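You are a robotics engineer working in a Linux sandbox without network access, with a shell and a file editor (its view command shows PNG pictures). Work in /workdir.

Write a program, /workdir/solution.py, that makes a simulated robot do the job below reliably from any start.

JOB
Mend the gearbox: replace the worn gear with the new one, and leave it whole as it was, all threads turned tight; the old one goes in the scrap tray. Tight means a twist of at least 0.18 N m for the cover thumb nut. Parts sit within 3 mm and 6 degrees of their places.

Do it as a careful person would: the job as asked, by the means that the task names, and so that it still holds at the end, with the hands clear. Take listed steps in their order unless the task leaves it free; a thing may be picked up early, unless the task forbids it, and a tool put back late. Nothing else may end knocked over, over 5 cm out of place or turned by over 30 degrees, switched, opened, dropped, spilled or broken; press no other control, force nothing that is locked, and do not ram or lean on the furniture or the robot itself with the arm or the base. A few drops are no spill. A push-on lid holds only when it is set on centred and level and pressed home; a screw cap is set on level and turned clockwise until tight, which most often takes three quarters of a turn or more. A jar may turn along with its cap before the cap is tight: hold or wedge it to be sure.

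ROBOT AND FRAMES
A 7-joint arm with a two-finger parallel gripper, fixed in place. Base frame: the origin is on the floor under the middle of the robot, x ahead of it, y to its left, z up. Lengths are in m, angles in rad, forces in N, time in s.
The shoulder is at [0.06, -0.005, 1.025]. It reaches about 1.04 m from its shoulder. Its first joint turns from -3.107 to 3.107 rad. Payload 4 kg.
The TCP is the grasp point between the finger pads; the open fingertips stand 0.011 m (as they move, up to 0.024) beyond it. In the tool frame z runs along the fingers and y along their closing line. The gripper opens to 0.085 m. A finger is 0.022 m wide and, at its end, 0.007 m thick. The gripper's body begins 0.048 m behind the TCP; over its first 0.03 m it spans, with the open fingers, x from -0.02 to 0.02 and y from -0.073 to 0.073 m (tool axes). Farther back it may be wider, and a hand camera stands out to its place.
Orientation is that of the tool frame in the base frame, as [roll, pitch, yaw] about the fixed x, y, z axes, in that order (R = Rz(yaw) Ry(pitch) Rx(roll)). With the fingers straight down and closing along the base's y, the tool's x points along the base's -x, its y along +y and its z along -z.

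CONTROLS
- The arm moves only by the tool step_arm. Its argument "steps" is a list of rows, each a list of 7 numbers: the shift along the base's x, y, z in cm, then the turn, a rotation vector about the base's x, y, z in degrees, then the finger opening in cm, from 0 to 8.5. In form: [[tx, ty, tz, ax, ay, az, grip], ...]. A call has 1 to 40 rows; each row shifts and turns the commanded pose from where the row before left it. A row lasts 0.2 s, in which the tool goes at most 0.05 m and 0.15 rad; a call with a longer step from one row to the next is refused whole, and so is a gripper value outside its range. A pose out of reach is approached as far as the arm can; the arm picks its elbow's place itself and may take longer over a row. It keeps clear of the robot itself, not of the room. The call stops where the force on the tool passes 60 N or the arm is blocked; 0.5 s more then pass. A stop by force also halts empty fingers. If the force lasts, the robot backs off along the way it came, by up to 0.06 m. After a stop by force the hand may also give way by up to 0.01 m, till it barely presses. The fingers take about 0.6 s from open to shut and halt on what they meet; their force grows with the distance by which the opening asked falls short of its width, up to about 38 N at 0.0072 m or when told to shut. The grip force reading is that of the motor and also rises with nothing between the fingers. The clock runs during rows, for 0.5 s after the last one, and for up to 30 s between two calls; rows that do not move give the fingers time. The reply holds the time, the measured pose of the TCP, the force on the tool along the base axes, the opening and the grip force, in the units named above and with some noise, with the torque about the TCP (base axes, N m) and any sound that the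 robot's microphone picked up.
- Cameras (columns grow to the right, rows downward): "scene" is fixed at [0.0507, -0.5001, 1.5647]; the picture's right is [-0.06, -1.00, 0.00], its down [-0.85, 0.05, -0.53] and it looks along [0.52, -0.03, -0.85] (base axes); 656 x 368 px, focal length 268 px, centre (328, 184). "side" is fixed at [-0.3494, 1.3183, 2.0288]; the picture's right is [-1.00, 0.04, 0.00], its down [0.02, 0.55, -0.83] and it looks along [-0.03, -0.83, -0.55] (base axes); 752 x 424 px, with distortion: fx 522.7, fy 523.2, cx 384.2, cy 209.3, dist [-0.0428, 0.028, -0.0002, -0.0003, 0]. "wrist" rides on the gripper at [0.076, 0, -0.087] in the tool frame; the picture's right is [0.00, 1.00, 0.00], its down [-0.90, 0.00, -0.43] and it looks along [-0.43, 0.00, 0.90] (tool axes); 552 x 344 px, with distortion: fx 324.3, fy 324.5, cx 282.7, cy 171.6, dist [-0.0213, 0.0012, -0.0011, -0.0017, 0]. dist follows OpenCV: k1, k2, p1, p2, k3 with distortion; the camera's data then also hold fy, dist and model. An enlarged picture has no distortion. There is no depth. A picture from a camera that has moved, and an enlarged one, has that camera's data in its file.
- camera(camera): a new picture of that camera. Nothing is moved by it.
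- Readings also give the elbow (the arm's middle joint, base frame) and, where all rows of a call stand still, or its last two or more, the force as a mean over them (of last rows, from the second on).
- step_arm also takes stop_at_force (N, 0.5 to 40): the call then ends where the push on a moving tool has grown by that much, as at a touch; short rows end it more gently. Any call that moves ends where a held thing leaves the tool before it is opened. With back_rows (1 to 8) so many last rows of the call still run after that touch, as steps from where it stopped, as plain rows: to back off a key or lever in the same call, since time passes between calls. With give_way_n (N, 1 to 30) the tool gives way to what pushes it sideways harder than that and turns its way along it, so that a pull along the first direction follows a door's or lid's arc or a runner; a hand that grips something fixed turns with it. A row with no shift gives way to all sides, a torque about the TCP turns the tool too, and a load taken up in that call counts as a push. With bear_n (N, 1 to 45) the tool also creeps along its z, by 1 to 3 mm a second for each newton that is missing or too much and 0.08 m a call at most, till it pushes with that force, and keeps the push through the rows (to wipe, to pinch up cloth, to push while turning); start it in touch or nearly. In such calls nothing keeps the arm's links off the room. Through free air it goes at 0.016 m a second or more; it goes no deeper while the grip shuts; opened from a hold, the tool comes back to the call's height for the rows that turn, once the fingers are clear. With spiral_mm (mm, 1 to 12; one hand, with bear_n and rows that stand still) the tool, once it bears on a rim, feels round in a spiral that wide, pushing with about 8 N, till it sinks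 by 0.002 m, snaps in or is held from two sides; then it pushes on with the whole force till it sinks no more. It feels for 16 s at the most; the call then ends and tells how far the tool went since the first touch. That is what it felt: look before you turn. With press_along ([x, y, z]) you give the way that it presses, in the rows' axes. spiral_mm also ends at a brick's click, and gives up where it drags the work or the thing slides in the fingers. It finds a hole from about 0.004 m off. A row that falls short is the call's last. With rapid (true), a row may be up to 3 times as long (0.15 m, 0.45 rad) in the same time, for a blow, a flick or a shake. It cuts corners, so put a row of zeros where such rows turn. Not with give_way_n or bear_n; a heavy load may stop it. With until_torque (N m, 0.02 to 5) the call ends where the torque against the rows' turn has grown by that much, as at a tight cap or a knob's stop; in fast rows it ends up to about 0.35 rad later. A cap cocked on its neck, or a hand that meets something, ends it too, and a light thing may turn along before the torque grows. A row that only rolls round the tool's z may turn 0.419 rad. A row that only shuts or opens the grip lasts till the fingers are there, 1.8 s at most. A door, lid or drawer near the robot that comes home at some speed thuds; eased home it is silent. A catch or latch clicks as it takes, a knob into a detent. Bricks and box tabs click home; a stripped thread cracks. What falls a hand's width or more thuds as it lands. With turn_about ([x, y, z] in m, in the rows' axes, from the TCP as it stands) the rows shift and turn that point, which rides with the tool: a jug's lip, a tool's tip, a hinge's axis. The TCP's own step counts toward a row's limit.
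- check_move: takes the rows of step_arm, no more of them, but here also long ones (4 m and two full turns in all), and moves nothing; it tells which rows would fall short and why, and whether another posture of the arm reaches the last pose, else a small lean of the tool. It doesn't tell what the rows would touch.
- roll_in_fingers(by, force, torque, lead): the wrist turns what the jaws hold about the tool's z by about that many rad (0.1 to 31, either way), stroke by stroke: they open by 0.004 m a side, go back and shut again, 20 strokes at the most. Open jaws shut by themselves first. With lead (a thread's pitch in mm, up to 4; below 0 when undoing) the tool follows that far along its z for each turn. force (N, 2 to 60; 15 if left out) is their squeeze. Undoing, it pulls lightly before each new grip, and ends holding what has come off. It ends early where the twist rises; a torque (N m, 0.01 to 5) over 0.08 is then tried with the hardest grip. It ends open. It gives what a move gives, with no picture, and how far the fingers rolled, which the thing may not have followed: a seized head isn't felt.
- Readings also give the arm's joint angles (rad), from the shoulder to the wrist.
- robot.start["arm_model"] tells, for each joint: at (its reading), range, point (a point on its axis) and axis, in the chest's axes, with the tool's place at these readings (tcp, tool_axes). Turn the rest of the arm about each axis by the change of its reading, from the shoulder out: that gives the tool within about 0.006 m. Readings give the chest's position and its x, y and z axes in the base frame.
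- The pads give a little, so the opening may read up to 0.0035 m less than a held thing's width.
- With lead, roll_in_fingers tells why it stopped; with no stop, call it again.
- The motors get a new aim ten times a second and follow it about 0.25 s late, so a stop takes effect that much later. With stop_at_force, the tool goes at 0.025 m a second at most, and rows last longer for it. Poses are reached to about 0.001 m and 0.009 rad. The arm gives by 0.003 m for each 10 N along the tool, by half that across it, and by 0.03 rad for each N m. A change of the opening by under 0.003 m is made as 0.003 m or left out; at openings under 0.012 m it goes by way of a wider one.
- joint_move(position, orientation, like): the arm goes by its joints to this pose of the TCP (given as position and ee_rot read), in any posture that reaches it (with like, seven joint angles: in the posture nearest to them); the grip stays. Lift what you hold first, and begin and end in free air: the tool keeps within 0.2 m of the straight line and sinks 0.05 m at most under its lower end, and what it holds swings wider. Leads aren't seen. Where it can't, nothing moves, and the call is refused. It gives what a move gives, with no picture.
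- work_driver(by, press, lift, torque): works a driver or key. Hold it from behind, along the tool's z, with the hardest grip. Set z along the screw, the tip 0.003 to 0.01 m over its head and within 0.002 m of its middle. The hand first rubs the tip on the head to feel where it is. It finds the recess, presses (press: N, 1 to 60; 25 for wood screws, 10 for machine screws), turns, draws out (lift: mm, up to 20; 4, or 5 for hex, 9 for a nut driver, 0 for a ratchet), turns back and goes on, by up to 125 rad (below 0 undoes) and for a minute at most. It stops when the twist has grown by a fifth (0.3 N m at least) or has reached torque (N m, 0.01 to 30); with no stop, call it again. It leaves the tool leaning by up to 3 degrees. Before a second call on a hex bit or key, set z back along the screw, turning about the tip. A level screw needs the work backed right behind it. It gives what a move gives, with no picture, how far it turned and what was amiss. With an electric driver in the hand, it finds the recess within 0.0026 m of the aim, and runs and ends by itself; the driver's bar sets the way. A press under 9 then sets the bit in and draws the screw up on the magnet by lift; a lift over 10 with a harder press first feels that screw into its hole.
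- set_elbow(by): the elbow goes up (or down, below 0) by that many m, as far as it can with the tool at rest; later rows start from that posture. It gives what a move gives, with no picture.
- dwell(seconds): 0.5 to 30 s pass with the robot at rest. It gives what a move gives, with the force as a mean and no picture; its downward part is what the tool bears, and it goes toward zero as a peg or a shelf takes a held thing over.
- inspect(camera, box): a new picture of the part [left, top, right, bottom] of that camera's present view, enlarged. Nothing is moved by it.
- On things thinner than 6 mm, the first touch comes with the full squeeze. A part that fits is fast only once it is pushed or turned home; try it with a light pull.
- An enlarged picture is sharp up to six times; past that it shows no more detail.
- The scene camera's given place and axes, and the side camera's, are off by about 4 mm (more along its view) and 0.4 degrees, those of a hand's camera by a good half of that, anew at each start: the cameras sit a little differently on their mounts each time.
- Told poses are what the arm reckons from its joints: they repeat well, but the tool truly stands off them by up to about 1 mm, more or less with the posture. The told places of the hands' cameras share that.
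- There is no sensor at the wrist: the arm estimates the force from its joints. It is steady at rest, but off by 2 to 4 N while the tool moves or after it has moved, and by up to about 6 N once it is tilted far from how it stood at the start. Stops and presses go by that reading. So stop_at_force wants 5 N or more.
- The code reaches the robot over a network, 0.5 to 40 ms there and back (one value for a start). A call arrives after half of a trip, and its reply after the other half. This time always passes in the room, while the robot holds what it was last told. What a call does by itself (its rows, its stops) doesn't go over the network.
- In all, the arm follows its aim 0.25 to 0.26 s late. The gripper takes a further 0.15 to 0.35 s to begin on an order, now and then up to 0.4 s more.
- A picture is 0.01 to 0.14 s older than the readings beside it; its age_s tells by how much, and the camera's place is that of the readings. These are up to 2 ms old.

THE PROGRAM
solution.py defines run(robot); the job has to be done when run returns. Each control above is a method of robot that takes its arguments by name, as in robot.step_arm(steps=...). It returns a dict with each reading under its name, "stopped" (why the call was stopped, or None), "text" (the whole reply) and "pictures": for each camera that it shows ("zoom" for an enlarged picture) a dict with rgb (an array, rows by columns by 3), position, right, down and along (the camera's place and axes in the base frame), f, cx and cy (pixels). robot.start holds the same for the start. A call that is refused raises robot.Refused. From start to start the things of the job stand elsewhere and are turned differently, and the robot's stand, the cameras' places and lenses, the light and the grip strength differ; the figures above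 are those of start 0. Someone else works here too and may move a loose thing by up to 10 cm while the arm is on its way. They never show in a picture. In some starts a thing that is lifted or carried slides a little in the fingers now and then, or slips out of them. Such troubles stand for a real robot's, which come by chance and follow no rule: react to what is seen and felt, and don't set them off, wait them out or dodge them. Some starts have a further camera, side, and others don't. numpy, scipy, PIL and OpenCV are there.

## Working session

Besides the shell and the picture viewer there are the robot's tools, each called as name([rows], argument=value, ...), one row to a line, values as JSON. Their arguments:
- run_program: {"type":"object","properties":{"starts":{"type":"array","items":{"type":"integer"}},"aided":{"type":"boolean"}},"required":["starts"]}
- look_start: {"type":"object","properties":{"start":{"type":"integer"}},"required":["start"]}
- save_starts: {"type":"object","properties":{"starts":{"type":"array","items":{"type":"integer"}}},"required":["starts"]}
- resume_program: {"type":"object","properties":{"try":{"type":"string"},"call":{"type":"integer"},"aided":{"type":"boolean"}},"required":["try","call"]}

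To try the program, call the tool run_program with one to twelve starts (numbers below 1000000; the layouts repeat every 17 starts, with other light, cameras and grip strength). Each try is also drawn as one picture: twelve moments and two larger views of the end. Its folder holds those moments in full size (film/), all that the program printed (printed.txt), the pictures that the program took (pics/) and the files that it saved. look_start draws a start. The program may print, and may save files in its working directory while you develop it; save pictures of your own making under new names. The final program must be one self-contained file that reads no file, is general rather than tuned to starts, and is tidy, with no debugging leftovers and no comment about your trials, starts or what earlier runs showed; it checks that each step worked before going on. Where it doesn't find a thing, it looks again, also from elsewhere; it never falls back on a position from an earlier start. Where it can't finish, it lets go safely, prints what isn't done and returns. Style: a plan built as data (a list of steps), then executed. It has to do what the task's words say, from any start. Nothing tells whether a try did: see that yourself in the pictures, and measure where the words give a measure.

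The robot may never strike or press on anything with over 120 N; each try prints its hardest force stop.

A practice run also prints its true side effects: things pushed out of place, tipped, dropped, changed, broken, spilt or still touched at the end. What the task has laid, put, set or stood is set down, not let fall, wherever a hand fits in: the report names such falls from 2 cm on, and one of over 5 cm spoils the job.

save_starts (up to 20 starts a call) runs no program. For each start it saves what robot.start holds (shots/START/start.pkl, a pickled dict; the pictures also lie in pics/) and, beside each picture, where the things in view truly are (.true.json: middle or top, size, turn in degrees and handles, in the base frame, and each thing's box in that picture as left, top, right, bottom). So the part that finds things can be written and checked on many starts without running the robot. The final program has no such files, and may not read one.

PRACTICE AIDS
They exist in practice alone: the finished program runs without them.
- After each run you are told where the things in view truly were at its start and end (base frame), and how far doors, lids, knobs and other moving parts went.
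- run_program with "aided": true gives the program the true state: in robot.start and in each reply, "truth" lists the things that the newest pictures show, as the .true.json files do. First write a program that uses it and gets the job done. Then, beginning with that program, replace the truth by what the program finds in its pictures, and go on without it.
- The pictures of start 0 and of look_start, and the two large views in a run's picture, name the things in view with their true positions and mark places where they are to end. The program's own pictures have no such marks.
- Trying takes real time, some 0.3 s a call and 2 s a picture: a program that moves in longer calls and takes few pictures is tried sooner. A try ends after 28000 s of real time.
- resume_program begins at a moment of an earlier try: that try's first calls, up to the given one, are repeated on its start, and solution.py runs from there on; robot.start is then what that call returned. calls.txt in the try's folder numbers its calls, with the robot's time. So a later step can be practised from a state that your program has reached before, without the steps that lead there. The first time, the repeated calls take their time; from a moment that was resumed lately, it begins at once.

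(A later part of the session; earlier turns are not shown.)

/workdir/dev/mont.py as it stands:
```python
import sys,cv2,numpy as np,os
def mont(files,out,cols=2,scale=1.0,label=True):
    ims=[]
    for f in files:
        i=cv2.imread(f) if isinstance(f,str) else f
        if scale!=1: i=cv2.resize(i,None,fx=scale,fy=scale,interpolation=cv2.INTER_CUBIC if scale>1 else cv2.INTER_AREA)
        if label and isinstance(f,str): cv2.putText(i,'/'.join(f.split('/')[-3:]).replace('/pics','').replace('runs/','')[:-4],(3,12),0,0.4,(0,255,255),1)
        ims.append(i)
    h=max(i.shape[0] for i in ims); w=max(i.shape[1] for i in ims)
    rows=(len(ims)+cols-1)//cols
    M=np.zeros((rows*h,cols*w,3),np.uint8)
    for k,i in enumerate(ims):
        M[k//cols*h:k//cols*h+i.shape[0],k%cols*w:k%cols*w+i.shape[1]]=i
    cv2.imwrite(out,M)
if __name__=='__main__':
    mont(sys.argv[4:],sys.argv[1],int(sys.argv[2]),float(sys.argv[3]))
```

```bash
cd /workdir; cat src/d_vision.py; cat dev/lib.py; cat dev/geo1.py; cat dev/base.py
```

```text
# ---------------------------------------------------------------- fitting shapes to pictures

class View:
    """A picture with its camera's pose and lens."""

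    def __init__(self, picture, camera):
        rgb = picture['rgb']
        self.camera, self.f = camera, float(picture['f'])
        self.centre = np.array([picture['cx'], picture['cy']], float) - 0.5
        if np.any(picture.get('dist', 0)):
            lens = np.array([[self.f, 0, self.centre[0]], [0, picture.get('fy', self.f), self.centre[1]], [0, 0, 1]])
            even = lens.copy()
            even[1, 1] = self.f
            maps = cv2.initUndistortRectifyMap(lens, np.asarray(picture['dist'], float), None, even,
                                               rgb.shape[1::-1], cv2.CV_32FC1)
            rgb = cv2.remap(rgb, *maps, cv2.INTER_LINEAR, borderMode=cv2.BORDER_REPLICATE)
        self.rgb, self.size = rgb, np.array(rgb.shape[1::-1])
        self.tone = cv2.GaussianBlur(np.log(rgb.astype(np.float32) + 25), (0, 0), 0.9)
        self.hand = []

    def pixels(self, points):
        """Where points of the camera's own frame show."""
        return self.centre + self.f * points[..., :2] / np.maximum(points[..., 2:], 1.0)

    def project(self, points):
        return self.pixels(apply(inv(self.camera), points))

    def shows(self, pixels, border=3):
        return ((pixels >= border) & (pixels < self.size - 1 - border)).all(-1)

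    def read(self, image, pixels):
        pixels = np.asarray(pixels, np.float32)
        return cv2.remap(image, pixels[..., 0], pixels[..., 1], cv2.INTER_LINEAR, borderMode=cv2.BORDER_REPLICATE)

    def hidden(self, points, bodies, margin=0.8):
        """Which points of the base frame lie behind the hand or behind one of the (shape, pose) bodies."""
        hidden = np.zeros(len(points), bool)
        for shape, place in [*self.hand, *bodies]:
            back = inv(place)
            local, eye = apply(back, points), apply(back, self.camera[:3, 3])
            for solid in shape:
                if not solid.clear:
                    hidden |= solid.hides(local, eye, margin)
        return hidden


def trace(line, step):
    """Evenly spaced points along a closed line, with its direction at each."""
    sides = np.roll(line, -1, 0) - line
    lengths = np.linalg.norm(sides, axis=1)
    ends = np.cumsum(lengths)
    along = np.arange(step / 2, ends[-1], step)
    k = np.searchsorted(ends, along)
    directions = sides[k] / lengths[k, None]
    return line[k] + directions * (along - ends[k] + lengths[k])[:, None], directions


def edges(view, shape, place, others=(), spacing=4.0):
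    """The points on a shape's edges that a view should show (in the shape's frame), and the edges' normals there."""
    seen = inv(view.camera) @ place
    lines = [rim for solid in shape for rim in solid.rims]
    for solid in shape:
        if solid.outline:
            flat = view.pixels(apply(seen, solid.corners)).astype(np.float32)
            lines.append(solid.corners[cv2.convexHull(flat, returnPoints=False)[:, 0]])
    step = spacing * max(seen[2, 3], 50) / view.f
    points, directions = (np.vstack(column) for column in zip(*(trace(line, step) for line in lines)))
    keep = view.shows(view.pixels(apply(seen, points)))
    points, directions = points[keep], directions[keep]
    keep = ~view.hidden(apply(place, points), others)
    eye = inv(seen)[:3, 3]
    for solid in shape:
        if not solid.clear:
            keep &= ~solid.hides(points, eye, -0.15)
    points, directions = points[keep], directions[keep]
    along = view.pixels(apply(seen, points + 0.1 * directions)) - view.pixels(apply(seen, points))
    along /= np.linalg.norm(along, axis=1, keepdims=True) + 1e-9
    return points, along[:, ::-1] * (1, -1)


def nearest_edges(view, pixels, normals, reach):
    """For each pixel the distance along its normal to the likeliest edge, and that edge's strength (0 to 1)."""
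    offsets = np.arange(-math.ceil(2 * reach) - 2, math.ceil(2 * reach) + 2.1, 0.5)
    line = pixels[:, None] + offsets[:, None] * normals[:, None]
    aside = 1.2 * (normals[:, ::-1] * (1, -1))[:, None]
    tones = sum(view.read(view.tone, line + side * aside) for side in (-1, 0, 1)) / 3
    slope = np.linalg.norm(tones[:, 2:] - tones[:, :-2], axis=2)
    before, here, after = slope[:, :-2], slope[:, 1:-1], slope[:, 2:]
    offsets = offsets[2:-2] + 0.25 * np.clip((after - before) / (2 * here - before - after + 1e-9), -1, 1)
    strength = np.where((here >= before) & (here > after), here ** 2 / (here ** 2 + EDGE_CONTRAST ** 2), 0)
    best = (strength * np.exp(-0.5 * (offsets / reach) ** 2)).argmax(1)
    rows = np.arange(len(pixels))
    return offsets[rows, best], strength[rows, best]


EDGE_CONTRAST = 0.04


def refine(sightings, start, spread, reaches=(4, 3, 2, 1.5, 1, 1)):
    """Adjust the numbers x until the shapes lie on the edges.

    sightings(x) lists (view, shape, pose, bodies in the way); spread tells how far each number may be
    off its start. Gives x and the share of the shapes' edges that the pictures bear out.
    """
    x, start, spread = np.array(start, float), np.array(start, float), np.array(spread, float)
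    match, samples = 0.0, []

    def pixels(x):
        return np.vstack([view.project(apply(place, points))
                          for (view, _, place, _), (points, _) in zip(sightings(x), samples)])

    for turn, reach in enumerate(reaches):
        if turn % 3 == 0:
            samples = [edges(*sighting) for sighting in sightings(x)]
        normals = np.vstack([normals for _, normals in samples])
        if len(normals) < 12:
            return x, 0.0
        found = [nearest_edges(view, view.project(apply(place, points)), normals_here, reach)
                 for (view, _, place, _), (points, normals_here) in zip(sightings(x), samples) if len(points)]
        gap, strength = (np.concatenate(column) for column in zip(*found))
        now = pixels(x)
        slopes = np.stack([((pixels(x + 0.01 * unit) - now) * normals).sum(1) / 0.01 for unit in np.eye(len(x))], 1)
        change = np.zeros(len(x))
        for _ in range(4):
            weight = 0.2 * strength / (1 + ((gap - slopes @ change) / (0.6 * reach)) ** 2) ** 2
            change = np.linalg.solve(slopes.T @ (slopes * weight[:, None]) + np.diag(spread ** -2),
                                     slopes.T @ (weight * gap) + (start - x) / spread ** 2)
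        x = x + change
        match = float(np.mean(strength * np.exp(-0.5 * ((gap - slopes @ change) / 1.2) ** 2)))
    return x, match


import sys, json, glob, os
sys.path.insert(0, '/workdir/dev')
from mont import mont
def load_src(*names):
    g = {}
    exec(compile(''.join(open(f'/workdir/src/{n}.py').read() for n in names), 'src', 'exec'), g)
    return g
import numpy as np, cv2
np.set_printoptions(suppress=True, precision=2, linewidth=160)
def pic(path):
    d = json.load(open(path + '.json')); d['rgb'] = cv2.imread(path + '.png')[..., ::-1].copy(); return d
def told_cam(d):
    T = np.eye(4); T[:3, :3] = np.array([d['right'], d['down'], d['along']]).T
    u, _, vt = np.linalg.svd(T[:3, :3]); T[:3, :3] = u @ vt
    T[:3, 3] = np.array(d['position'])*1000; return T
def told_tool(d):
    T = np.eye(4); T[:3, :3] = d['rot']; T[:3, 3] = np.array(d['tcp'])*1000; return T
def overlay(G, view, items, k=2, crop=None):
    im = cv2.resize(view.rgb[..., ::-1], None, fx=k, fy=k, interpolation=cv2.INTER_CUBIC)
    for shape, place, others in items:
        pts, _ = G['edges'](view, shape, place, others, 3.0)
        for u in (view.project(G['apply'](place, pts)) + 0.5)*k - 0.5:
            cv2.circle(im, (int(round(u[0]*4)), int(round(u[1]*4))), 3, (255, 0, 255), -1, cv2.LINE_AA, 2)
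    return im
from lib import *
G = load_src('a_head', 'b_solids', 'd_vision'); globals().update(G)
MOUNT = np.eye(4); MOUNT[:3,:3] = np.array([[0,1,0],[-0.9027,0,-0.4303],[-0.4303,0,0.9027]]).T; MOUNT[:3,3] = (75.7,0,-87)
P = dict(lidr=90, lidz=111.5, lidt=2, lidc=1, ax=-62, ay=-12, bx=34, by=-54, cx=0, cy=52, gx=50.2, gy=0, px=30, py=35, postr=6, postz=148, studz=158, pinz=139, pinr=3, bossr=6, bossz=114)
def churn(p):
    S = [lathe([(p['lidr'], p['lidz']-p['lidt']-2), (p['lidr'], p['lidz']-p['lidc']), (p['lidr']-p['lidc'], p['lidz'])], count=96)]
    for at in [(p['ax'],p['ay']), (p['bx'],p['by']), (p['cx'],p['cy'])]:
        S.append(lathe([(p['postr'], p['lidz']), (p['postr'], p['postz']-1), (p['postr']-1, p['postz'])], at=at, count=24))
    for at in [(p['ax'],p['ay']), (p['bx'],p['by'])]:
        S.append(lathe([(3, p['postz']), (3, p['studz']-1), (2, p['studz'])], at=at, count=24))
    for at in [(0,0), (p['gx'],p['gy']), (p['px'],p['py'])]:
        S.append(lathe([(p['pinr'], p['bossz']), (p['pinr'], p['pinz']-1), (p['pinr']-1, p['pinz'])], at=at, count=24))
        S.append(lathe([(p['bossr'], p['lidz']), (p['bossr'], p['bossz'])], at=at, count=24))
    return S
if __name__ == '__main__':
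    ds = [pic(f'runs/014_start0/bare_{y}') for y in (135, 225, 45, -20)]
    ims = []
    for d in ds:
        v = View(d, told_tool(d) @ MOUNT)
        S = churn(P); T0 = upright((459.6, -476.4, 748), -135)
        f = lambda x: [(v, S, T0 @ upright(x[:3], x[3]), [])]
        x, m = refine(f, [0,0,0,0], [3,3,3,1], (8,6,4,3,2,1.5,1,1)); print(x, m)
        ims.append(overlay(G, v, [(S, f(x)[0][2], [])], 1.6))
    mont(ims, 'view/a.png', 2)
import math, json, pickle
import numpy as np, cv2
from scipy.spatial.transform import Rotation as Rot
R0 = np.diag([-1.0, 1.0, -1.0])
def Rz(a): return Rot.from_euler('z', a, degrees=True).as_matrix()
def tool(yaw, pitch=0.0):
    return Rz(yaw) @ Rot.from_euler('y', pitch, degrees=True).as_matrix() @ R0
class Arm:
    def __init__(s, robot):
        s.r = robot; s.last = robot.start; s.sync(); s.g = min(8.5, s.last['opening']*100)
    def sync(s):
        s.p = np.array(s.last['position']); s.R = Rot.from_euler('xyz', s.last['ee_rot']).as_matrix()
    def rows(s, p=None, R=None, g=None, v=0.04, w=0.14):
        p = s.p if p is None else np.array(p, float); R = s.R if R is None else R
        if g is not None: s.g = g
        d = p - s.p; rv = Rot.from_matrix(R @ s.R.T).as_rotvec()
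        n = max(1, math.ceil(np.linalg.norm(d)/v), math.ceil(np.linalg.norm(rv)/w))
        p0, R0_, out = s.p, s.R, []
        for k in range(1, n + 1):
            t = np.round((p0 + d*k/n - s.p)*100, 2)
            q = np.round(Rot.from_matrix(Rot.from_rotvec(rv*k/n).as_matrix() @ R0_ @ s.R.T).as_rotvec(degrees=True), 1)
            s.p = s.p + t/100; s.R = Rot.from_rotvec(q, degrees=True).as_matrix() @ s.R
            out.append([*map(float, t), *map(float, q), float(s.g)])
        return out
    def go(s, p=None, R=None, g=None, v=0.04, w=0.14, still=0, **kw):
        rows = s.rows(p, R, g, v, w) + [[0,0,0,0,0,0,float(s.g)]]*still
        for i in range(0, len(rows), 40):
            s.last = s.r.step_arm(steps=rows[i:i+40], **kw)
            if s.last['stopped']:
                s.sync(); break
        return s.last
def thing(rep, name):
    t = rep['truth']
    t = t['things'] if isinstance(t, dict) else t
    return [x for x in t if x['name'] == name]
def save(name, pic):
    cv2.imwrite(name + '.png', pic['rgb'][..., ::-1])
    json.dump({k: (v.tolist() if hasattr(v, 'tolist') else v) for k, v in pic.items() if k != 'rgb'}, open(name + '.json', 'w'))
def proj(pic, P):
    d = np.array(P) - pic['position']
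    return np.array([pic['cx'] + pic['f']*(d@pic['right'])/(d@pic['along']), pic['cy'] + pic['f']*(d@pic['down'])/(d@pic['along'])])
def pose(r): return np.array(r['position']), Rot.from_euler('xyz', r['ee_rot']).as_matrix()
def err(a):
    p, R = pose(a.last)
    return np.round((p - a.p)*1000, 2), np.round(Rot.from_matrix(R @ a.R.T).as_rotvec(degrees=True), 2)
CAMP = np.array([0.076, 0, -0.087]); CAMR = np.array([[0,1,0],[-0.9022,0,-0.4312],[-0.4312,0,0.9022]])
def zoom(a, P, half, name=None):
    p, R = pose(a.last)
    q = CAMR @ (R.T @ (np.array(P) - p) - CAMP)
    u, v = 282.7 + 324.3*q[0]/q[2], 171.6 + 324.3*q[1]/q[2]
    h = max(29, 324.3*half/q[2]); w = h*1.6
    box = [int(max(0, u-w)), int(max(0, v-h)), int(min(552, u+w)), int(min(344, v+h))]
    r = a.r.inspect(camera='wrist', box=box)
    pic = dict(r['pictures']['zoom']); pic['tcp'] = p; pic['rot'] = R; pic['opening'] = a.last['opening']
    if 'truth' in r: pic['truth'] = r['truth']
    if name: save(name, pic)
    return r
C0 = np.array([0.45962, -0.47730, 0]); EX, EY = Rz(-135)[:, 0], Rz(-135)[:, 1]
def L(x, y, z): return C0 + x*EX + y*EY + [0, 0, z]
def loc(p): d = np.array(p) - C0; return np.round(np.array([d@EX, d@EY, d[2]])*1000, 1)
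def rep(a, t):
    r = a.last
    print(t, loc(r['position']), *err(a), 'F', r['contact_force'], 'T', r['wrist_torque'], 'o', r['opening'], r['finger_force'], 't', r['clock'], (r['stopped'] or '')[:60], [v for k, v in r.items() if 'sound' in k or 'hear' in k or 'micro' in k])
def tr(r, *names):
    for x in r['truth']:
        if any(n in x['name'] for n in names): print('   truth', x['name'], loc(x.get('centre', x.get('top'))), x['yaw'], x.get('tilt'), x.get('foot_top_z'))
def dz(a, d, **kw): return a.go(a.p + [0, 0, d], **kw)
def putdown(a, x, y, z, g, name, *names, R=None):
    a.go([*a.p[:2], 0.975]); a.go(L(x, y, 0.975), R); a.go(L(x, y, z + 0.01), v=0.025); rep(a, 'over')
    a.go(L(x, y, z - 0.006), v=0.002, stop_at_force=5); rep(a, 'touch')
    a.go(g=g, still=2)
    dz(a, 0.04)
    tr(zoom(a, L(x, y, 0.76), 0.045, name), *names)
    a.go([*a.p[:2], 0.975])
def turn(a, deg, rate=20, lead=1.0, quiet=False, **kw):
    n = max(1, math.ceil(abs(deg)/rate)); p0, R0_ = a.p, a.R
    rows = []
    for k in range(1, n+1): rows += a.rows(p0 + [0, 0, deg*k/n/360*lead/1000], Rz(deg*k/n) @ R0_, w=0.41)
    r = a.last = a.r.step_arm(steps=rows, **kw)
    if a.last['stopped']: a.sync()
    if not quiet: print('turn', deg, 'yaw', round(math.degrees(r['ee_rot'][2])+180, 1), 'err', err(a)[1][2], 'z', r['position'][2], 'F', r['contact_force'], 'Tz', r['wrist_torque'][2], 'o', r['opening'], (r['stopped'] or '')[:70], [v for k, v in r.items() if 'sound' in k or 'hear' in k or 'micro' in k])
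np.set_printoptions(suppress=True)
```

```bash
cd /workdir; ls runs/014_start0 runs/004_start0 runs/005_start0 runs/006_start0 | head -150; cat shots/0/pics/*wrist*.true.json | head -80; cat dev/mont.py
```

```text
runs/004_start0:
cal_-45.json
cal_-45.png
cal_0.json
cal_0.png
cal_135.json
cal_135.png
cal_180.json
cal_180.png
cal_225.json
cal_225.png
cal_45.json
cal_45.png
cal_90.json
cal_90.png
calls.txt
film
film.png
pics
printed.txt
solution.py

runs/005_start0:
calls.txt
cap_before.json
cap_before.png
cap_hand.json
cap_hand.png
cap_table.json
cap_table.png
collar_before.json
collar_before.png
collar_hand.json
collar_hand.png
collar_table.json
collar_table.png
crank_before.json
crank_before.png
crank_hand.json
crank_hand.png
crank_table.json
crank_table.png
film
film.png
pics
printed.txt
solution.py

runs/006_start0:
calls.txt
cap_table.json
cap_table.png
collar_table.json
collar_table.png
crank_table.json
crank_table.png
film
film.png
nut_before.json
nut_before.png
nut_roll0.json
nut_roll0.png
nut_roll1.json
nut_roll1.png
nut_roll2.json
nut_roll2.png
nut_roll3.json
nut_roll3.png
pics
printed.txt
solution.py

runs/014_start0:
bare_-20.json
bare_-20.png
bare_135.json
bare_135.png
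bare_225.json
bare_225.png
bare_45.json
bare_45.png
calls.txt
cover_table.json
cover_table.png
film
film.png
green_before.json
green_before.png
green_hand.json
green_hand.png
green_table.json
green_table.png
new_tray.json
new_tray.png
open_-20.json
open_-20.png
open_135.json
open_135.png
open_225.json
open_225.png
open_45.json
open_45.png
pics
pinion_before.json
pinion_before.png
pinion_hand.json
pinion_hand.png
pinion_table.json
pinion_table.png
printed.txt
solution.py
worn_before.json
worn_before.png
worn_hand.json
worn_hand.png
worn_table.json
worn_table.png
{"time_s": 0.0, "things": [{"name": "ice cream churn", "centre": [0.46, -0.477, 0.827], "size": [0.18, 0.18, 0.158], "yaw": -135.0, "tilt": 0, "foot_top_z": [0.748, 0.906], "box": [-2, 38, 108, 206]}, {"name": "new gear", "centre": [0.595, -0.229, 0.764], "size": [0.074, 0.074, 0.024], "yaw": -134.0, "tilt": 0, "foot_top_z": [0.752, 0.776], "box": [207, 172, 258, 218]}, {"name": "green double gear", "centre": [0.424, -0.512, 0.877], "size": [0.054, 0.054, 0.031], "yaw": -135.0, "tilt": 0, "foot_top_z": [0.862, 0.893]}, {"name": "brass drive pinion", "centre": [0.464, -0.522, 0.897], "size": [0.033, 0.033, 0.07], "yaw": -135.0, "tilt": 2, "foot_top_z": [0.862, 0.932]}, {"name": "clear gear cover", "centre": [0.455, -0.476, 0.907], "size": [0.154, 0.12, 0.023], "yaw": -135.0, "tilt": 0, "foot_top_z": [0.896, 0.919], "box": [-2, 119, 45, 219]}, {"name": "orange spacer collar", "centre": [0.464, -0.521, 0.907], "size": [0.03, 0.03, 0.012], "yaw": -135.0, "tilt": 0, "foot_top_z": [0.901, 0.913]}, {"name": "red churn crank", "centre": [0.488, -0.497, 0.934], "size": [0.088, 0.022, 0.043], "yaw": -135.0, "tilt": 3, "foot_top_z": [0.91, 0.958]}, {"name": "cover thumb nut", "centre": [0.495, -0.424, 0.909], "size": [0.027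, 0.027, 0.016], "yaw": -135.0, "tilt": 0, "foot_top_z": [0.901, 0.917], "box": [-2, 170, 18, 201]}, {"name": "cover thumb nut", "centre": [0.397, -0.462, 0.909], "size": [0.027, 0.027, 0.016], "yaw": -135.0, "tilt": 0, "foot_top_z": [0.901, 0.917]}, {"name": "black crank cap", "centre": [0.464, -0.521, 0.933], "size": [0.021, 0.021, 0.016], "yaw": -135.0, "tilt": 2, "foot_top_z": [0.924, 0.941]}, {"name": "worn gear", "centre": [0.46, -0.477, 0.874], "size": [0.074, 0.074, 0.024], "yaw": -135.0, "tilt": 0, "foot_top_z": [0.862, 0.886], "box": [-2, 122, 10, 164]}, {"name": "icream scrap", "top": [0.199, -0.637, 0.752], "size": [0.124, 0.124], "yaw": -142.0}, {"name": "blue spares tray", "centre": [0.602, -0.236, 0.756], "size": [0.13, 0.13, 0.016], "yaw": -134.0, "tilt": 0, "foot_top_z": [0.748, 0.764], "box": [170, 145, 286, 248]}]}import sys,cv2,numpy as np,os
def mont(files,out,cols=2,scale=1.0,label=True):
    ims=[]
    for f in files:
        i=cv2.imread(f) if isinstance(f,str) else f
        if scale!=1: i=cv2.resize(i,None,fx=scale,fy=scale,interpolation=cv2.INTER_CUBIC if scale>1 else cv2.INTER_AREA)
        if label and isinstance(f,str): cv2.putText(i,'/'.join(f.split('/')[-3:]).replace('/pics','').replace('runs/','')[:-4],(3,12),0,0.4,(0,255,255),1)
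        ims.append(i)
    h=max(i.shape[0] for i in ims); w=max(i.shape[1] for i in ims)
    rows=(len(ims)+cols-1)//cols
    M=np.zeros((rows*h,cols*w,3),np.uint8)
    for k,i in enumerate(ims):
        M[k//cols*h:k//cols*h+i.shape[0],k%cols*w:k%cols*w+i.shape[1]]=i
    cv2.imwrite(out,M)
if __name__=='__main__':
    mont(sys.argv[4:],sys.argv[1],int(sys.argv[2]),float(sys.argv[3]))
```

View /workdir/start0/pics/000_scene.png

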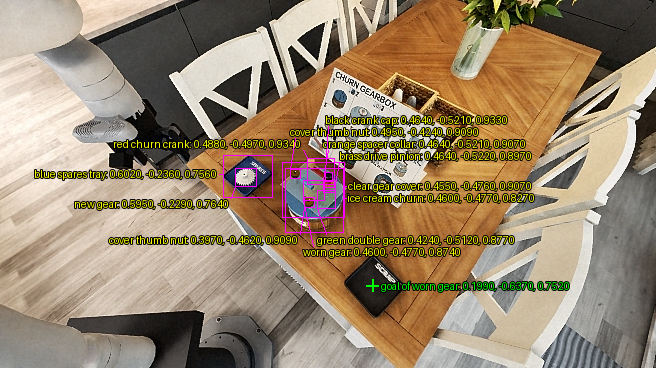

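```bash
cd /workdir; python3 dev/mont.py view/a.png 3 1 runs/004_start0/cal_135.png runs/004_start0/cal_225.png runs/004_start0/cal_45.png runs/014_start0/open_135.png runs/014_start0/open_225.png runs/014_start0/open_45.png runs/014_start0/bare_135.png runs/014_start0/bare_225.png runs/014_start0/bare_45.png
```

```text
(no output)
```

View /workdir/view/a.png

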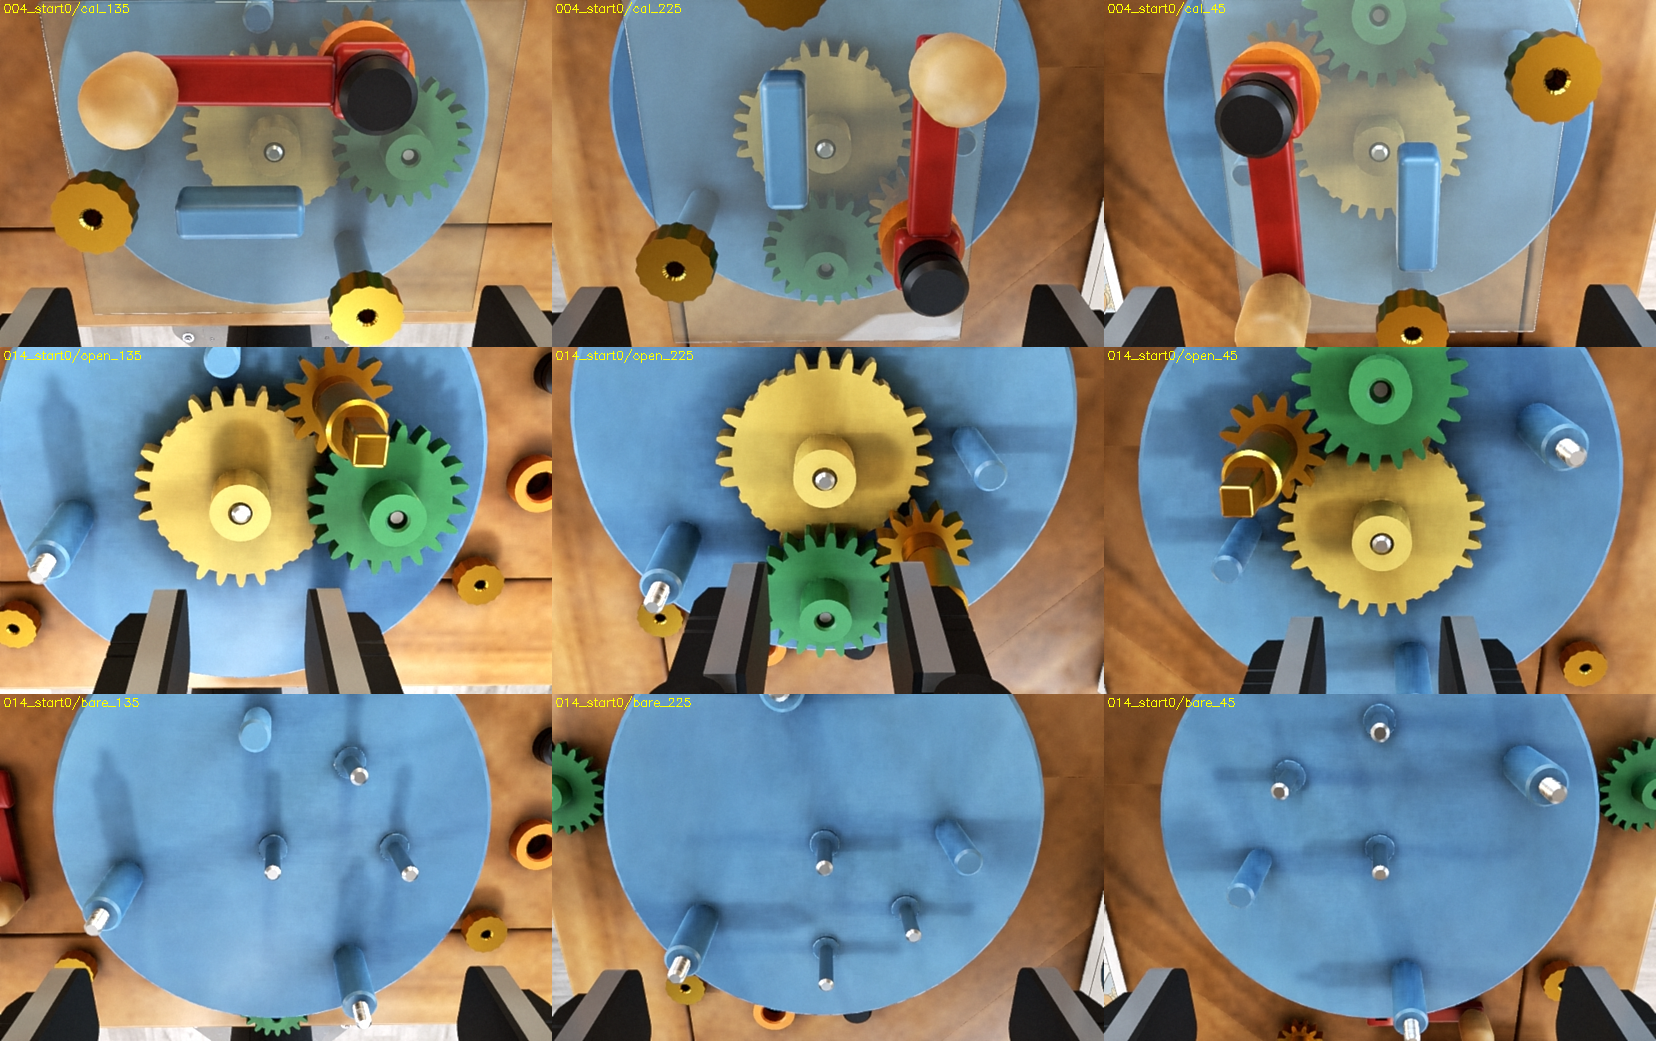

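```bash
cd /workdir; sed -n '/^np.set_print/,$p' runs/014_start0/solution.py; cat runs/014_start0/printed.txt; tail -5 runs/014_start0/calls.txt
```

```text
np.set_printoptions(suppress=True)
def run(robot):
    a = Arm(robot); a.g = 0
    robot.camera(camera='wrist')
    a.go(L(0.1, -0.08, 0.975))
    putdown(a, 0.28, -0.08, 0.928 - 0.896 + 0.764, 2.6, 'cover_table', 'gear cover')
    a.go(L(0, 0, 0.975), tool(135))
    for yaw in (135, 225, 45, -20):
        a.go(R=tool(135)); a.go(R=tool(yaw)); zoom(a, L(0.01, 0, 0.89), 0.055, f'open_{yaw}')
    a.go(R=tool(135), g=3.0)
    px, py = 0.029, 0.034
    a.go(L(px, py, 0.965)); a.go(L(px, py, 0.92), v=0.01); zoom(a, L(px, py, 0.9), 0.04, 'pinion_before')
    a.go(g=0); rep(a, 'pinion')
    dz(a, 0.05, v=0.004); rep(a, 'lift')
    tr(zoom(a, a.p - [0, 0, 0.03], 0.045, 'pinion_hand'), 'pinion', 'green')
    putdown(a, -0.20, 0.06, 0.92 - 0.862 + 0.748, 3.0, 'pinion_table', 'pinion')
    a.go(L(0.0495, -0.0005, 0.965), g=3.2); a.go(L(0.0495, -0.0005, 0.906), v=0.01); zoom(a, L(0.05, 0, 0.88), 0.04, 'green_before')
    a.go(g=0); rep(a, 'green')
    dz(a, 0.05, v=0.004); rep(a, 'lift')
    tr(zoom(a, a.p - [0, 0, 0.03], 0.045, 'green_hand'), 'worn', 'green')
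    putdown(a, 0.0, -0.155, 0.906 - 0.862 + 0.748, 3.2, 'green_table', 'green', R=tool(-20))
    a.go(L(0, 0, 0.965), tool(135), g=3.2); a.go(L(-0.0005, -0.0005, 0.897), v=0.01); zoom(a, L(0, 0, 0.87), 0.045, 'worn_before')
    a.go(g=0); rep(a, 'worn')
    dz(a, 0.05, v=0.004); rep(a, 'lift')
    tr(zoom(a, a.p - [0, 0, 0.03], 0.045, 'worn_hand'), 'worn')
    putdown(a, -0.30, 0.04, 0.897 - 0.862 + 0.748, 3.2, 'worn_table', 'worn')
    a.go(L(0, 0, 0.975), tool(135), g=8.5)
    for yaw in (135, 225, 45, -20):
        a.go(R=tool(135)); a.go(R=tool(yaw)); zoom(a, L(0.0, 0, 0.88), 0.065, f'bare_{yaw}')
    a.go(R=tool(135)); a.go(L(-0.271, -0.08, 0.975)); a.go(L(-0.271, -0.08, 0.84))
    tr(zoom(a, L(-0.271, -0.08, 0.76), 0.045, 'new_tray'), 'new')
over [280.9 -80.  806.6] [-0.7 -0.7  0.6] [-0.04 -0.04 -0.06] F [2.7, 0.7, 1.4] T [0.01, 0.47, -0.04] o 0.0141 38.6 t 349.7  []
touch [280.5 -79.8 795.7] [0. 0. 0.] [0. 0. 0.] F [1.2, 0.1, 1.6] T [-0.21, 0.22, -0.07] o 0.0141 37.2 t 352.1 stopped in row 9: the force on the tool changed by as much a []
   truth clear gear cover [297.9 -70.7 775. ] -135.0 0 [0.764, 0.787]
pinion [ 29.2  33.7 920.1] [-0.4 -0.   0.1] [-0.21  0.21 -0.05] F [1.1, 0.2, 2.3] T [-0.31, 0.12, -0.17] o 0.016 37.2 t 387.5  []
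lift [ 29.2  34.3 969.7] [ 0.  -0.4 -0.3] [-0.29  0.13 -0.05] F [1.3, -0.6, 1.7] T [0.06, 0.19, -0.03] o 0.016 37.7 t 390.8  []
   truth green double gear [ 49.    0.1 877. ] -134.0 0 [0.862, 0.893]
   truth brass drive pinion [ 29.9  34.7 947. ] -136.0 0 [0.912, 0.981]
over [-188.9   57.   814.9] [-10.   -5.8  -1.1] [-0.49 -0.48  0.01] F [1.1, -0.8, 2.0] T [0.16, 0.34, -0.12] o 0.016 37.7 t 395.6  []
touch [-189.8   57.3  806. ] [0. 0. 0.] [0. 0. 0.] F [0.6, -1.5, 2.1] T [0.14, 0.2, 0.02] o 0.016 37.5 t 397.9 stopped in row 9: the force on the tool changed by as much a []
   truth brass drive pinion [-190.   58.  783.] -136.0 0 [0.748, 0.817]
green [ 48.9  -1.1 906.4] [-0.1  0.8  0.4] [-0.04 -0.04 -0.  ] F [3.2, 0.8, 3.2] T [-0.24, 0.58, -0.3] o 0.0179 37.7 t 408.5  []
lift [ 48.4  -1.  955.5] [ 0.4  1.1 -0.5] [-0.04 -0.04  0.06] F [0.8, -1.9, 1.4] T [0.32, 0.22, -0.27] o 0.0179 37.9 t 411.6  []
   truth green double gear [ 48.3  -0.7 927. ] -134.0 0 [0.911, 0.942]
   truth worn gear [ -1.2  -0.7 874. ] -135.0 0 [0.862, 0.886]
over [  -1.3 -155.9  801.6] [ 0.3  1.6 -0.4] [-0.22 -0.1   0.23] F [-1.5, -0.2, 4.0] T [0.02, -0.14, -0.24] o 0.0179 37.4 t 418.9  []
touch [  -0.7 -155.7  792.6] [0. 0. 0.] [0. 0. 0.] F [0.1, -0.8, 4.2] T [0.15, 0.06, -0.34] o 0.0179 38.0 t 420.9 stopped in row 8: the force on the tool changed by as much a []
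   truth green double gear [  -0.5 -155.5  763. ] 71.0 0 [0.748, 0.779]
worn [ -0.5  -0.5 897.1] [-0.   0.   0.1] [ 0.05 -0.22 -0.45] F [1.8, -0.2, 2.4] T [0.02, 0.31, -0.06] o 0.0198 38.3 t 434.1  []
lift [  0.3  -0.4 947.1] [-0.5 -0.6  0.1] [-0.04 -0.14 -0.45] F [2.3, 0.1, 0.7] T [0.21, 0.26, -0.12] o 0.0198 38.4 t 437.4  []
   truth worn gear [  0.2  -0.7 924. ] -134.0 0 [0.912, 0.936]
over [-271.3   34.7  793.2] [-24.  -16.5   0.2] [-0.37 -0.21 -0.05] F [2.0, -1.5, 2.9] T [0.2, 0.45, 0.01] o 0.0198 38.0 t 442.7  []
touch [-271.4   34.2  783.2] [0. 0. 0.] [0. 0. 0.] F [0.0, -0.5, 5.9] T [0.15, 0.15, -0.02] o 0.0198 37.3 t 444.7 stopped in row 7: the force on the tool changed by as much a []
   truth worn gear [-271.3   34.7  760. ] -134.0 0 [0.748, 0.772]
   truth new gear [-271.3  -79.8  764. ] -134.0 0 [0.752, 0.776]
327 470.8 s inspect
328 476.1 s step_arm
329 478.3 s step_arm
330 479.8 s step_arm
331 479.8 s inspect
```

```bash
cd /workdir; python3 dev/mont.py view/a.png 3 1 runs/014_start0/{pinion,green,worn}_{before,hand,table}.png runs/014_start0/{cover_table,new_tray}.png runs/013_start0/cover_hand.png
```

```text
[ WARN:0@0.080] global loadsave.cpp:275 findDecoder imread_('runs/013_start0/cover_hand.png'): can't open/read file: check file path/integrity
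Traceback (most recent call last):
  File "/workdir/dev/mont.py", line 16, in <module>
    mont(sys.argv[4:],sys.argv[1],int(sys.argv[2]),float(sys.argv[3]))
    ~~~~^^^^^^^^^^^^^^^^^^^^^^^^^^^^^^^^^^^^^^^^^^^^^^^^^^^^^^^^^^^^^^
  File "/workdir/dev/mont.py", line 9, in mont
    h=max(i.shape[0] for i in ims); w=max(i.shape[1] for i in ims)
  File "/workdir/dev/mont.py", line 9, in <genexpr>
    h=max(i.shape[0] for i in ims); w=max(i.shape[1] for i in ims)
          ^^^^^^^
AttributeError: 'NoneType' object has no attribute 'shape'
```

View /workdir/view/a.png

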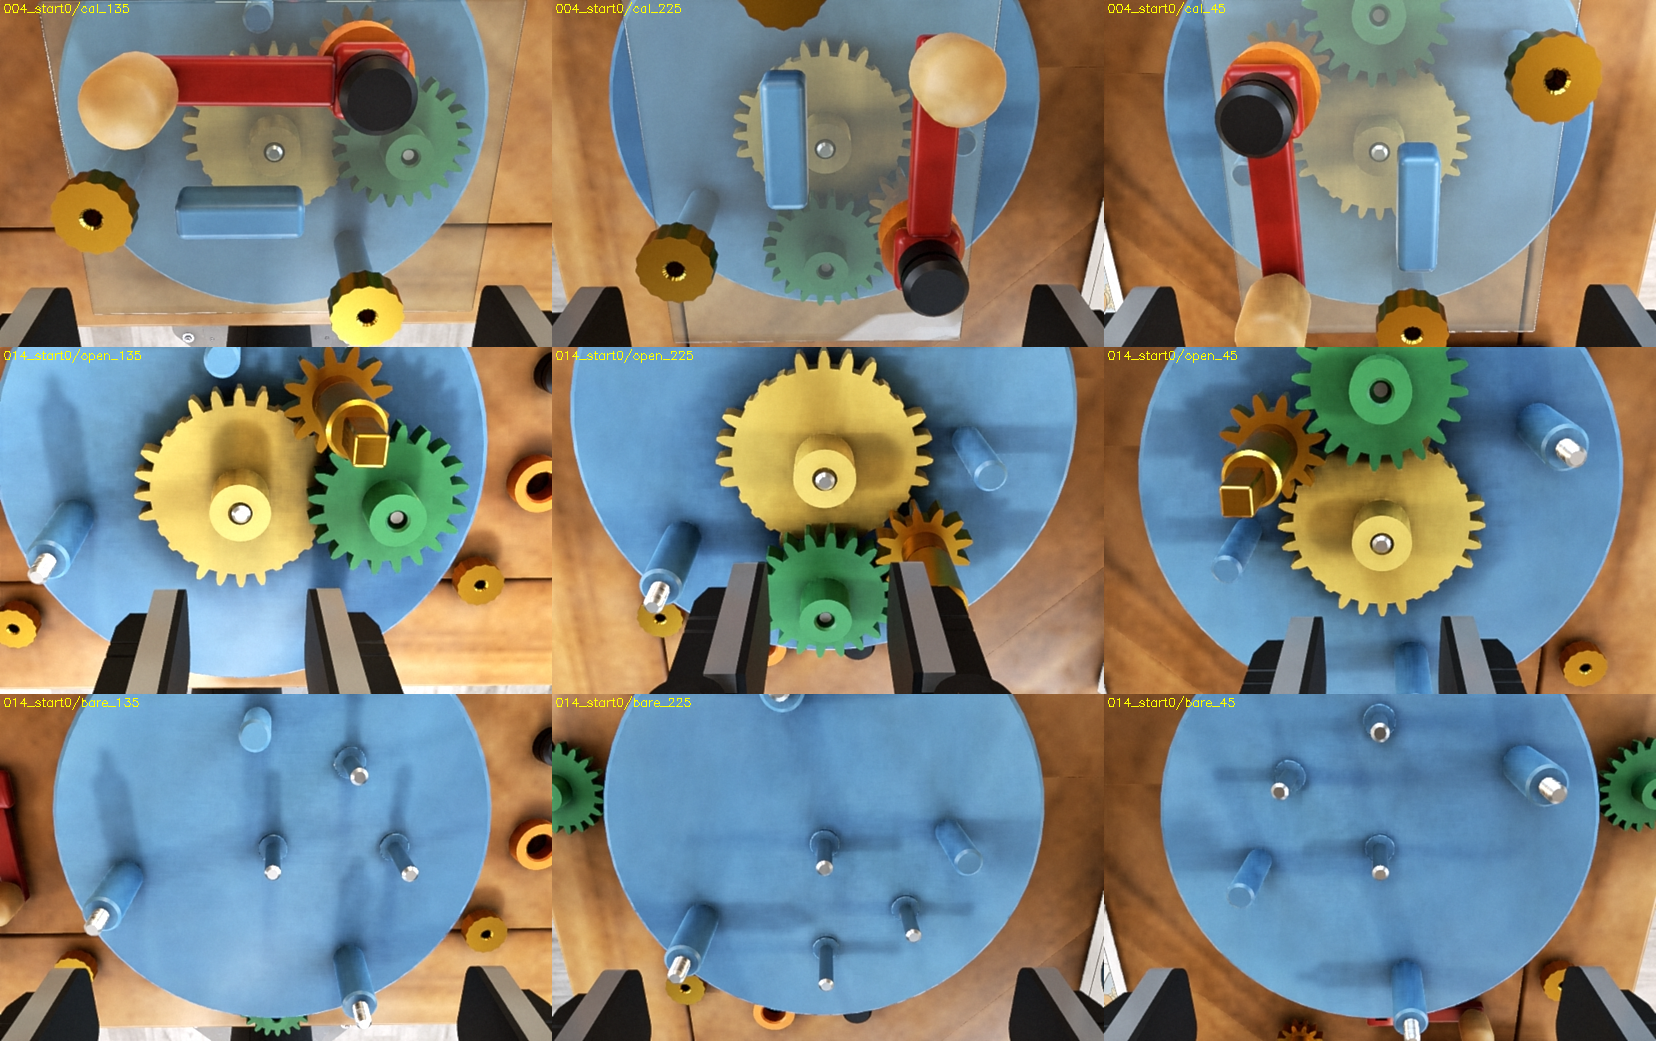

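```bash
cd /workdir; ls runs/01[0-3]_start0/*.png; python3 dev/mont.py view/a.png 3 1 runs/014_start0/{pinion,green,worn}_{before,hand,table}.png runs/014_start0/{cover_table,new_tray}.png runs/010_start0/cover_135.png; cat runs/01[0]_start0/printed.txt | grep -i -A1 "truth" | tail; cat runs/006_start0/printed.txt | grep truth;  cat runs/009_start0/printed.txt | grep truth
```

```text
runs/010_start0/cover_135.png
runs/010_start0/cover_225.png
runs/010_start0/cover_45.png
runs/010_start0/cover_hand.png
runs/010_start0/cover_table.png
runs/010_start0/film.png
runs/010_start0/nutA_hand.png
runs/010_start0/nutA_table.png
runs/010_start0/open_-20.png
runs/010_start0/open_135.png
runs/010_start0/open_225.png
runs/010_start0/open_45.png
runs/011_start0/film.png
runs/011_start0/pull0.png
runs/011_start0/pull2.png
runs/011_start0/pull4.png
runs/011_start0/pull6.png
runs/011_start0/pull8.png
runs/012_start0/cover_hand.png
runs/012_start0/cover_table.png
runs/012_start0/film.png
runs/013_start0/film.png
runs/013_start0/pull.png
runs/013_start0/pull2.png
   truth cover thumb nut [-139.8 -129.3  756. ] 94.0 0 [0.748, 0.764]
   truth cover thumb nut [140.2 -99.6 756. ] 0.0 0 [0.748, 0.764]
cover [-15.3 -13.4 927.9] [-0.5 -0.2 -0.1] [-0.02  0.02  0.02] F [2.8, -1.1, 3.2] T [0.19, 0.49, -0.22] o 0.0141 37.9 t 339.2  []
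--
   truth clear gear cover [  3.1  -4.9 907. ] -135.0 0 [0.896, 0.919]
   truth cover thumb nut [-139.8 -129.3  756. ] 94.0 0 [0.748, 0.764]
   truth cover thumb nut [140.2 -99.6 756. ] 0.0 0 [0.748, 0.764]
over [-177.1   58.3  789.5] [-24.4  -7.9  -0.5] [ -0.11  -0.32 -11.35] F [2.0, 0.2, 3.4] T [0.02, 0.16, -0.06] o 0.0 28.5 t 346.7  []
--
   truth clear gear cover [  3.1  -4.9 907. ] -135.0 0 [0.896, 0.919]
   truth black crank cap [164.3  20.6 756. ] -134.0 0 [0.748, 0.764]
   truth red churn crank [-170.2  -35.3  769. ] -46.0 1 [0.747, 0.791]
   truth black crank cap [164.3  20.6 756. ] -134.0 0 [0.748, 0.764]
   truth orange spacer collar [165.7 -40.2 754. ] -131.0 0 [0.748, 0.76]
   truth cover thumb nut [-62.7 -12.7 909. ] -135.0 0 [0.901, 0.917]
   truth cover thumb nut [ 33.5 -55.1 911. ] 78.0 0 [0.903, 0.919]
   truth cover thumb nut [-62.7 -12.7 909. ] -135.0 0 [0.901, 0.917]
   truth cover thumb nut [ 33.5 -55.1 912. ] -69.0 0 [0.904, 0.92]
   truth cover thumb nut [-62.7 -12.7 909. ] -135.0 0 [0.901, 0.917]
   truth cover thumb nut [ 33.5 -55.1 914. ] 145.0 0 [0.906, 0.922]
   truth cover thumb nut [-62.7 -12.7 909. ] -135.0 0 [0.901, 0.917]
   truth cover thumb nut [ 33.5 -55.1 914. ] 64.0 0 [0.906, 0.922]
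   truth cover thumb nut [-62.7 -12.7 909. ] -135.0 0 [0.901, 0.917]
   truth cover thumb nut [ 33.5 -55.1 913. ] -136.0 0 [0.905, 0.921]
   truth cover thumb nut [-62.7 -12.7 909. ] -135.0 0 [0.901, 0.917]
   truth cover thumb nut [ 33.5 -55.1 913. ] 45.0 0 [0.905, 0.921]
   truth cover thumb nut [-62.7 -12.7 909. ] -135.0 0 [0.901, 0.917]
   truth cover thumb nut [ 33.5 -55.1 918. ] -135.0 1 [0.91, 0.926]
   truth ice cream churn [-1.20e+00 -7.00e-01  8.27e+02] -135.0 0 [0.748, 0.906]
   truth cover thumb nut [-62.7 -12.7 909. ] -135.0 0 [0.901, 0.917]
   truth cover thumb nut [ 33.5 -55.1 938. ] -135.0 1 [0.93, 0.946]
   truth cover thumb nut [-62.7 -12.7 909. ] -135.0 0 [0.901, 0.917]
   truth cover thumb nut [140.2 -99.6 756. ] 0.0 0 [0.748, 0.764]
   truth cover thumb nut [-62.7 -12.7 913. ] -131.0 0 [0.905, 0.921]
   truth cover thumb nut [140.2 -99.6 756. ] 0.0 0 [0.748, 0.764]
   truth ice cream churn [-5.00e-01 -1.40e+00  8.27e+02] -135.0 0 [0.748, 0.906]
   truth cover thumb nut [-62.  -13.4 913. ] -125.0 0 [0.905, 0.921]
   truth cover thumb nut [140.2 -99.6 756. ] 0.0 0 [0.748, 0.764]
   truth cover thumb nut [-62.  -13.4 913. ] -125.0 0 [0.905, 0.921]
   truth cover thumb nut [140.2 -99.6 756. ] 0.0 0 [0.748, 0.764]
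```

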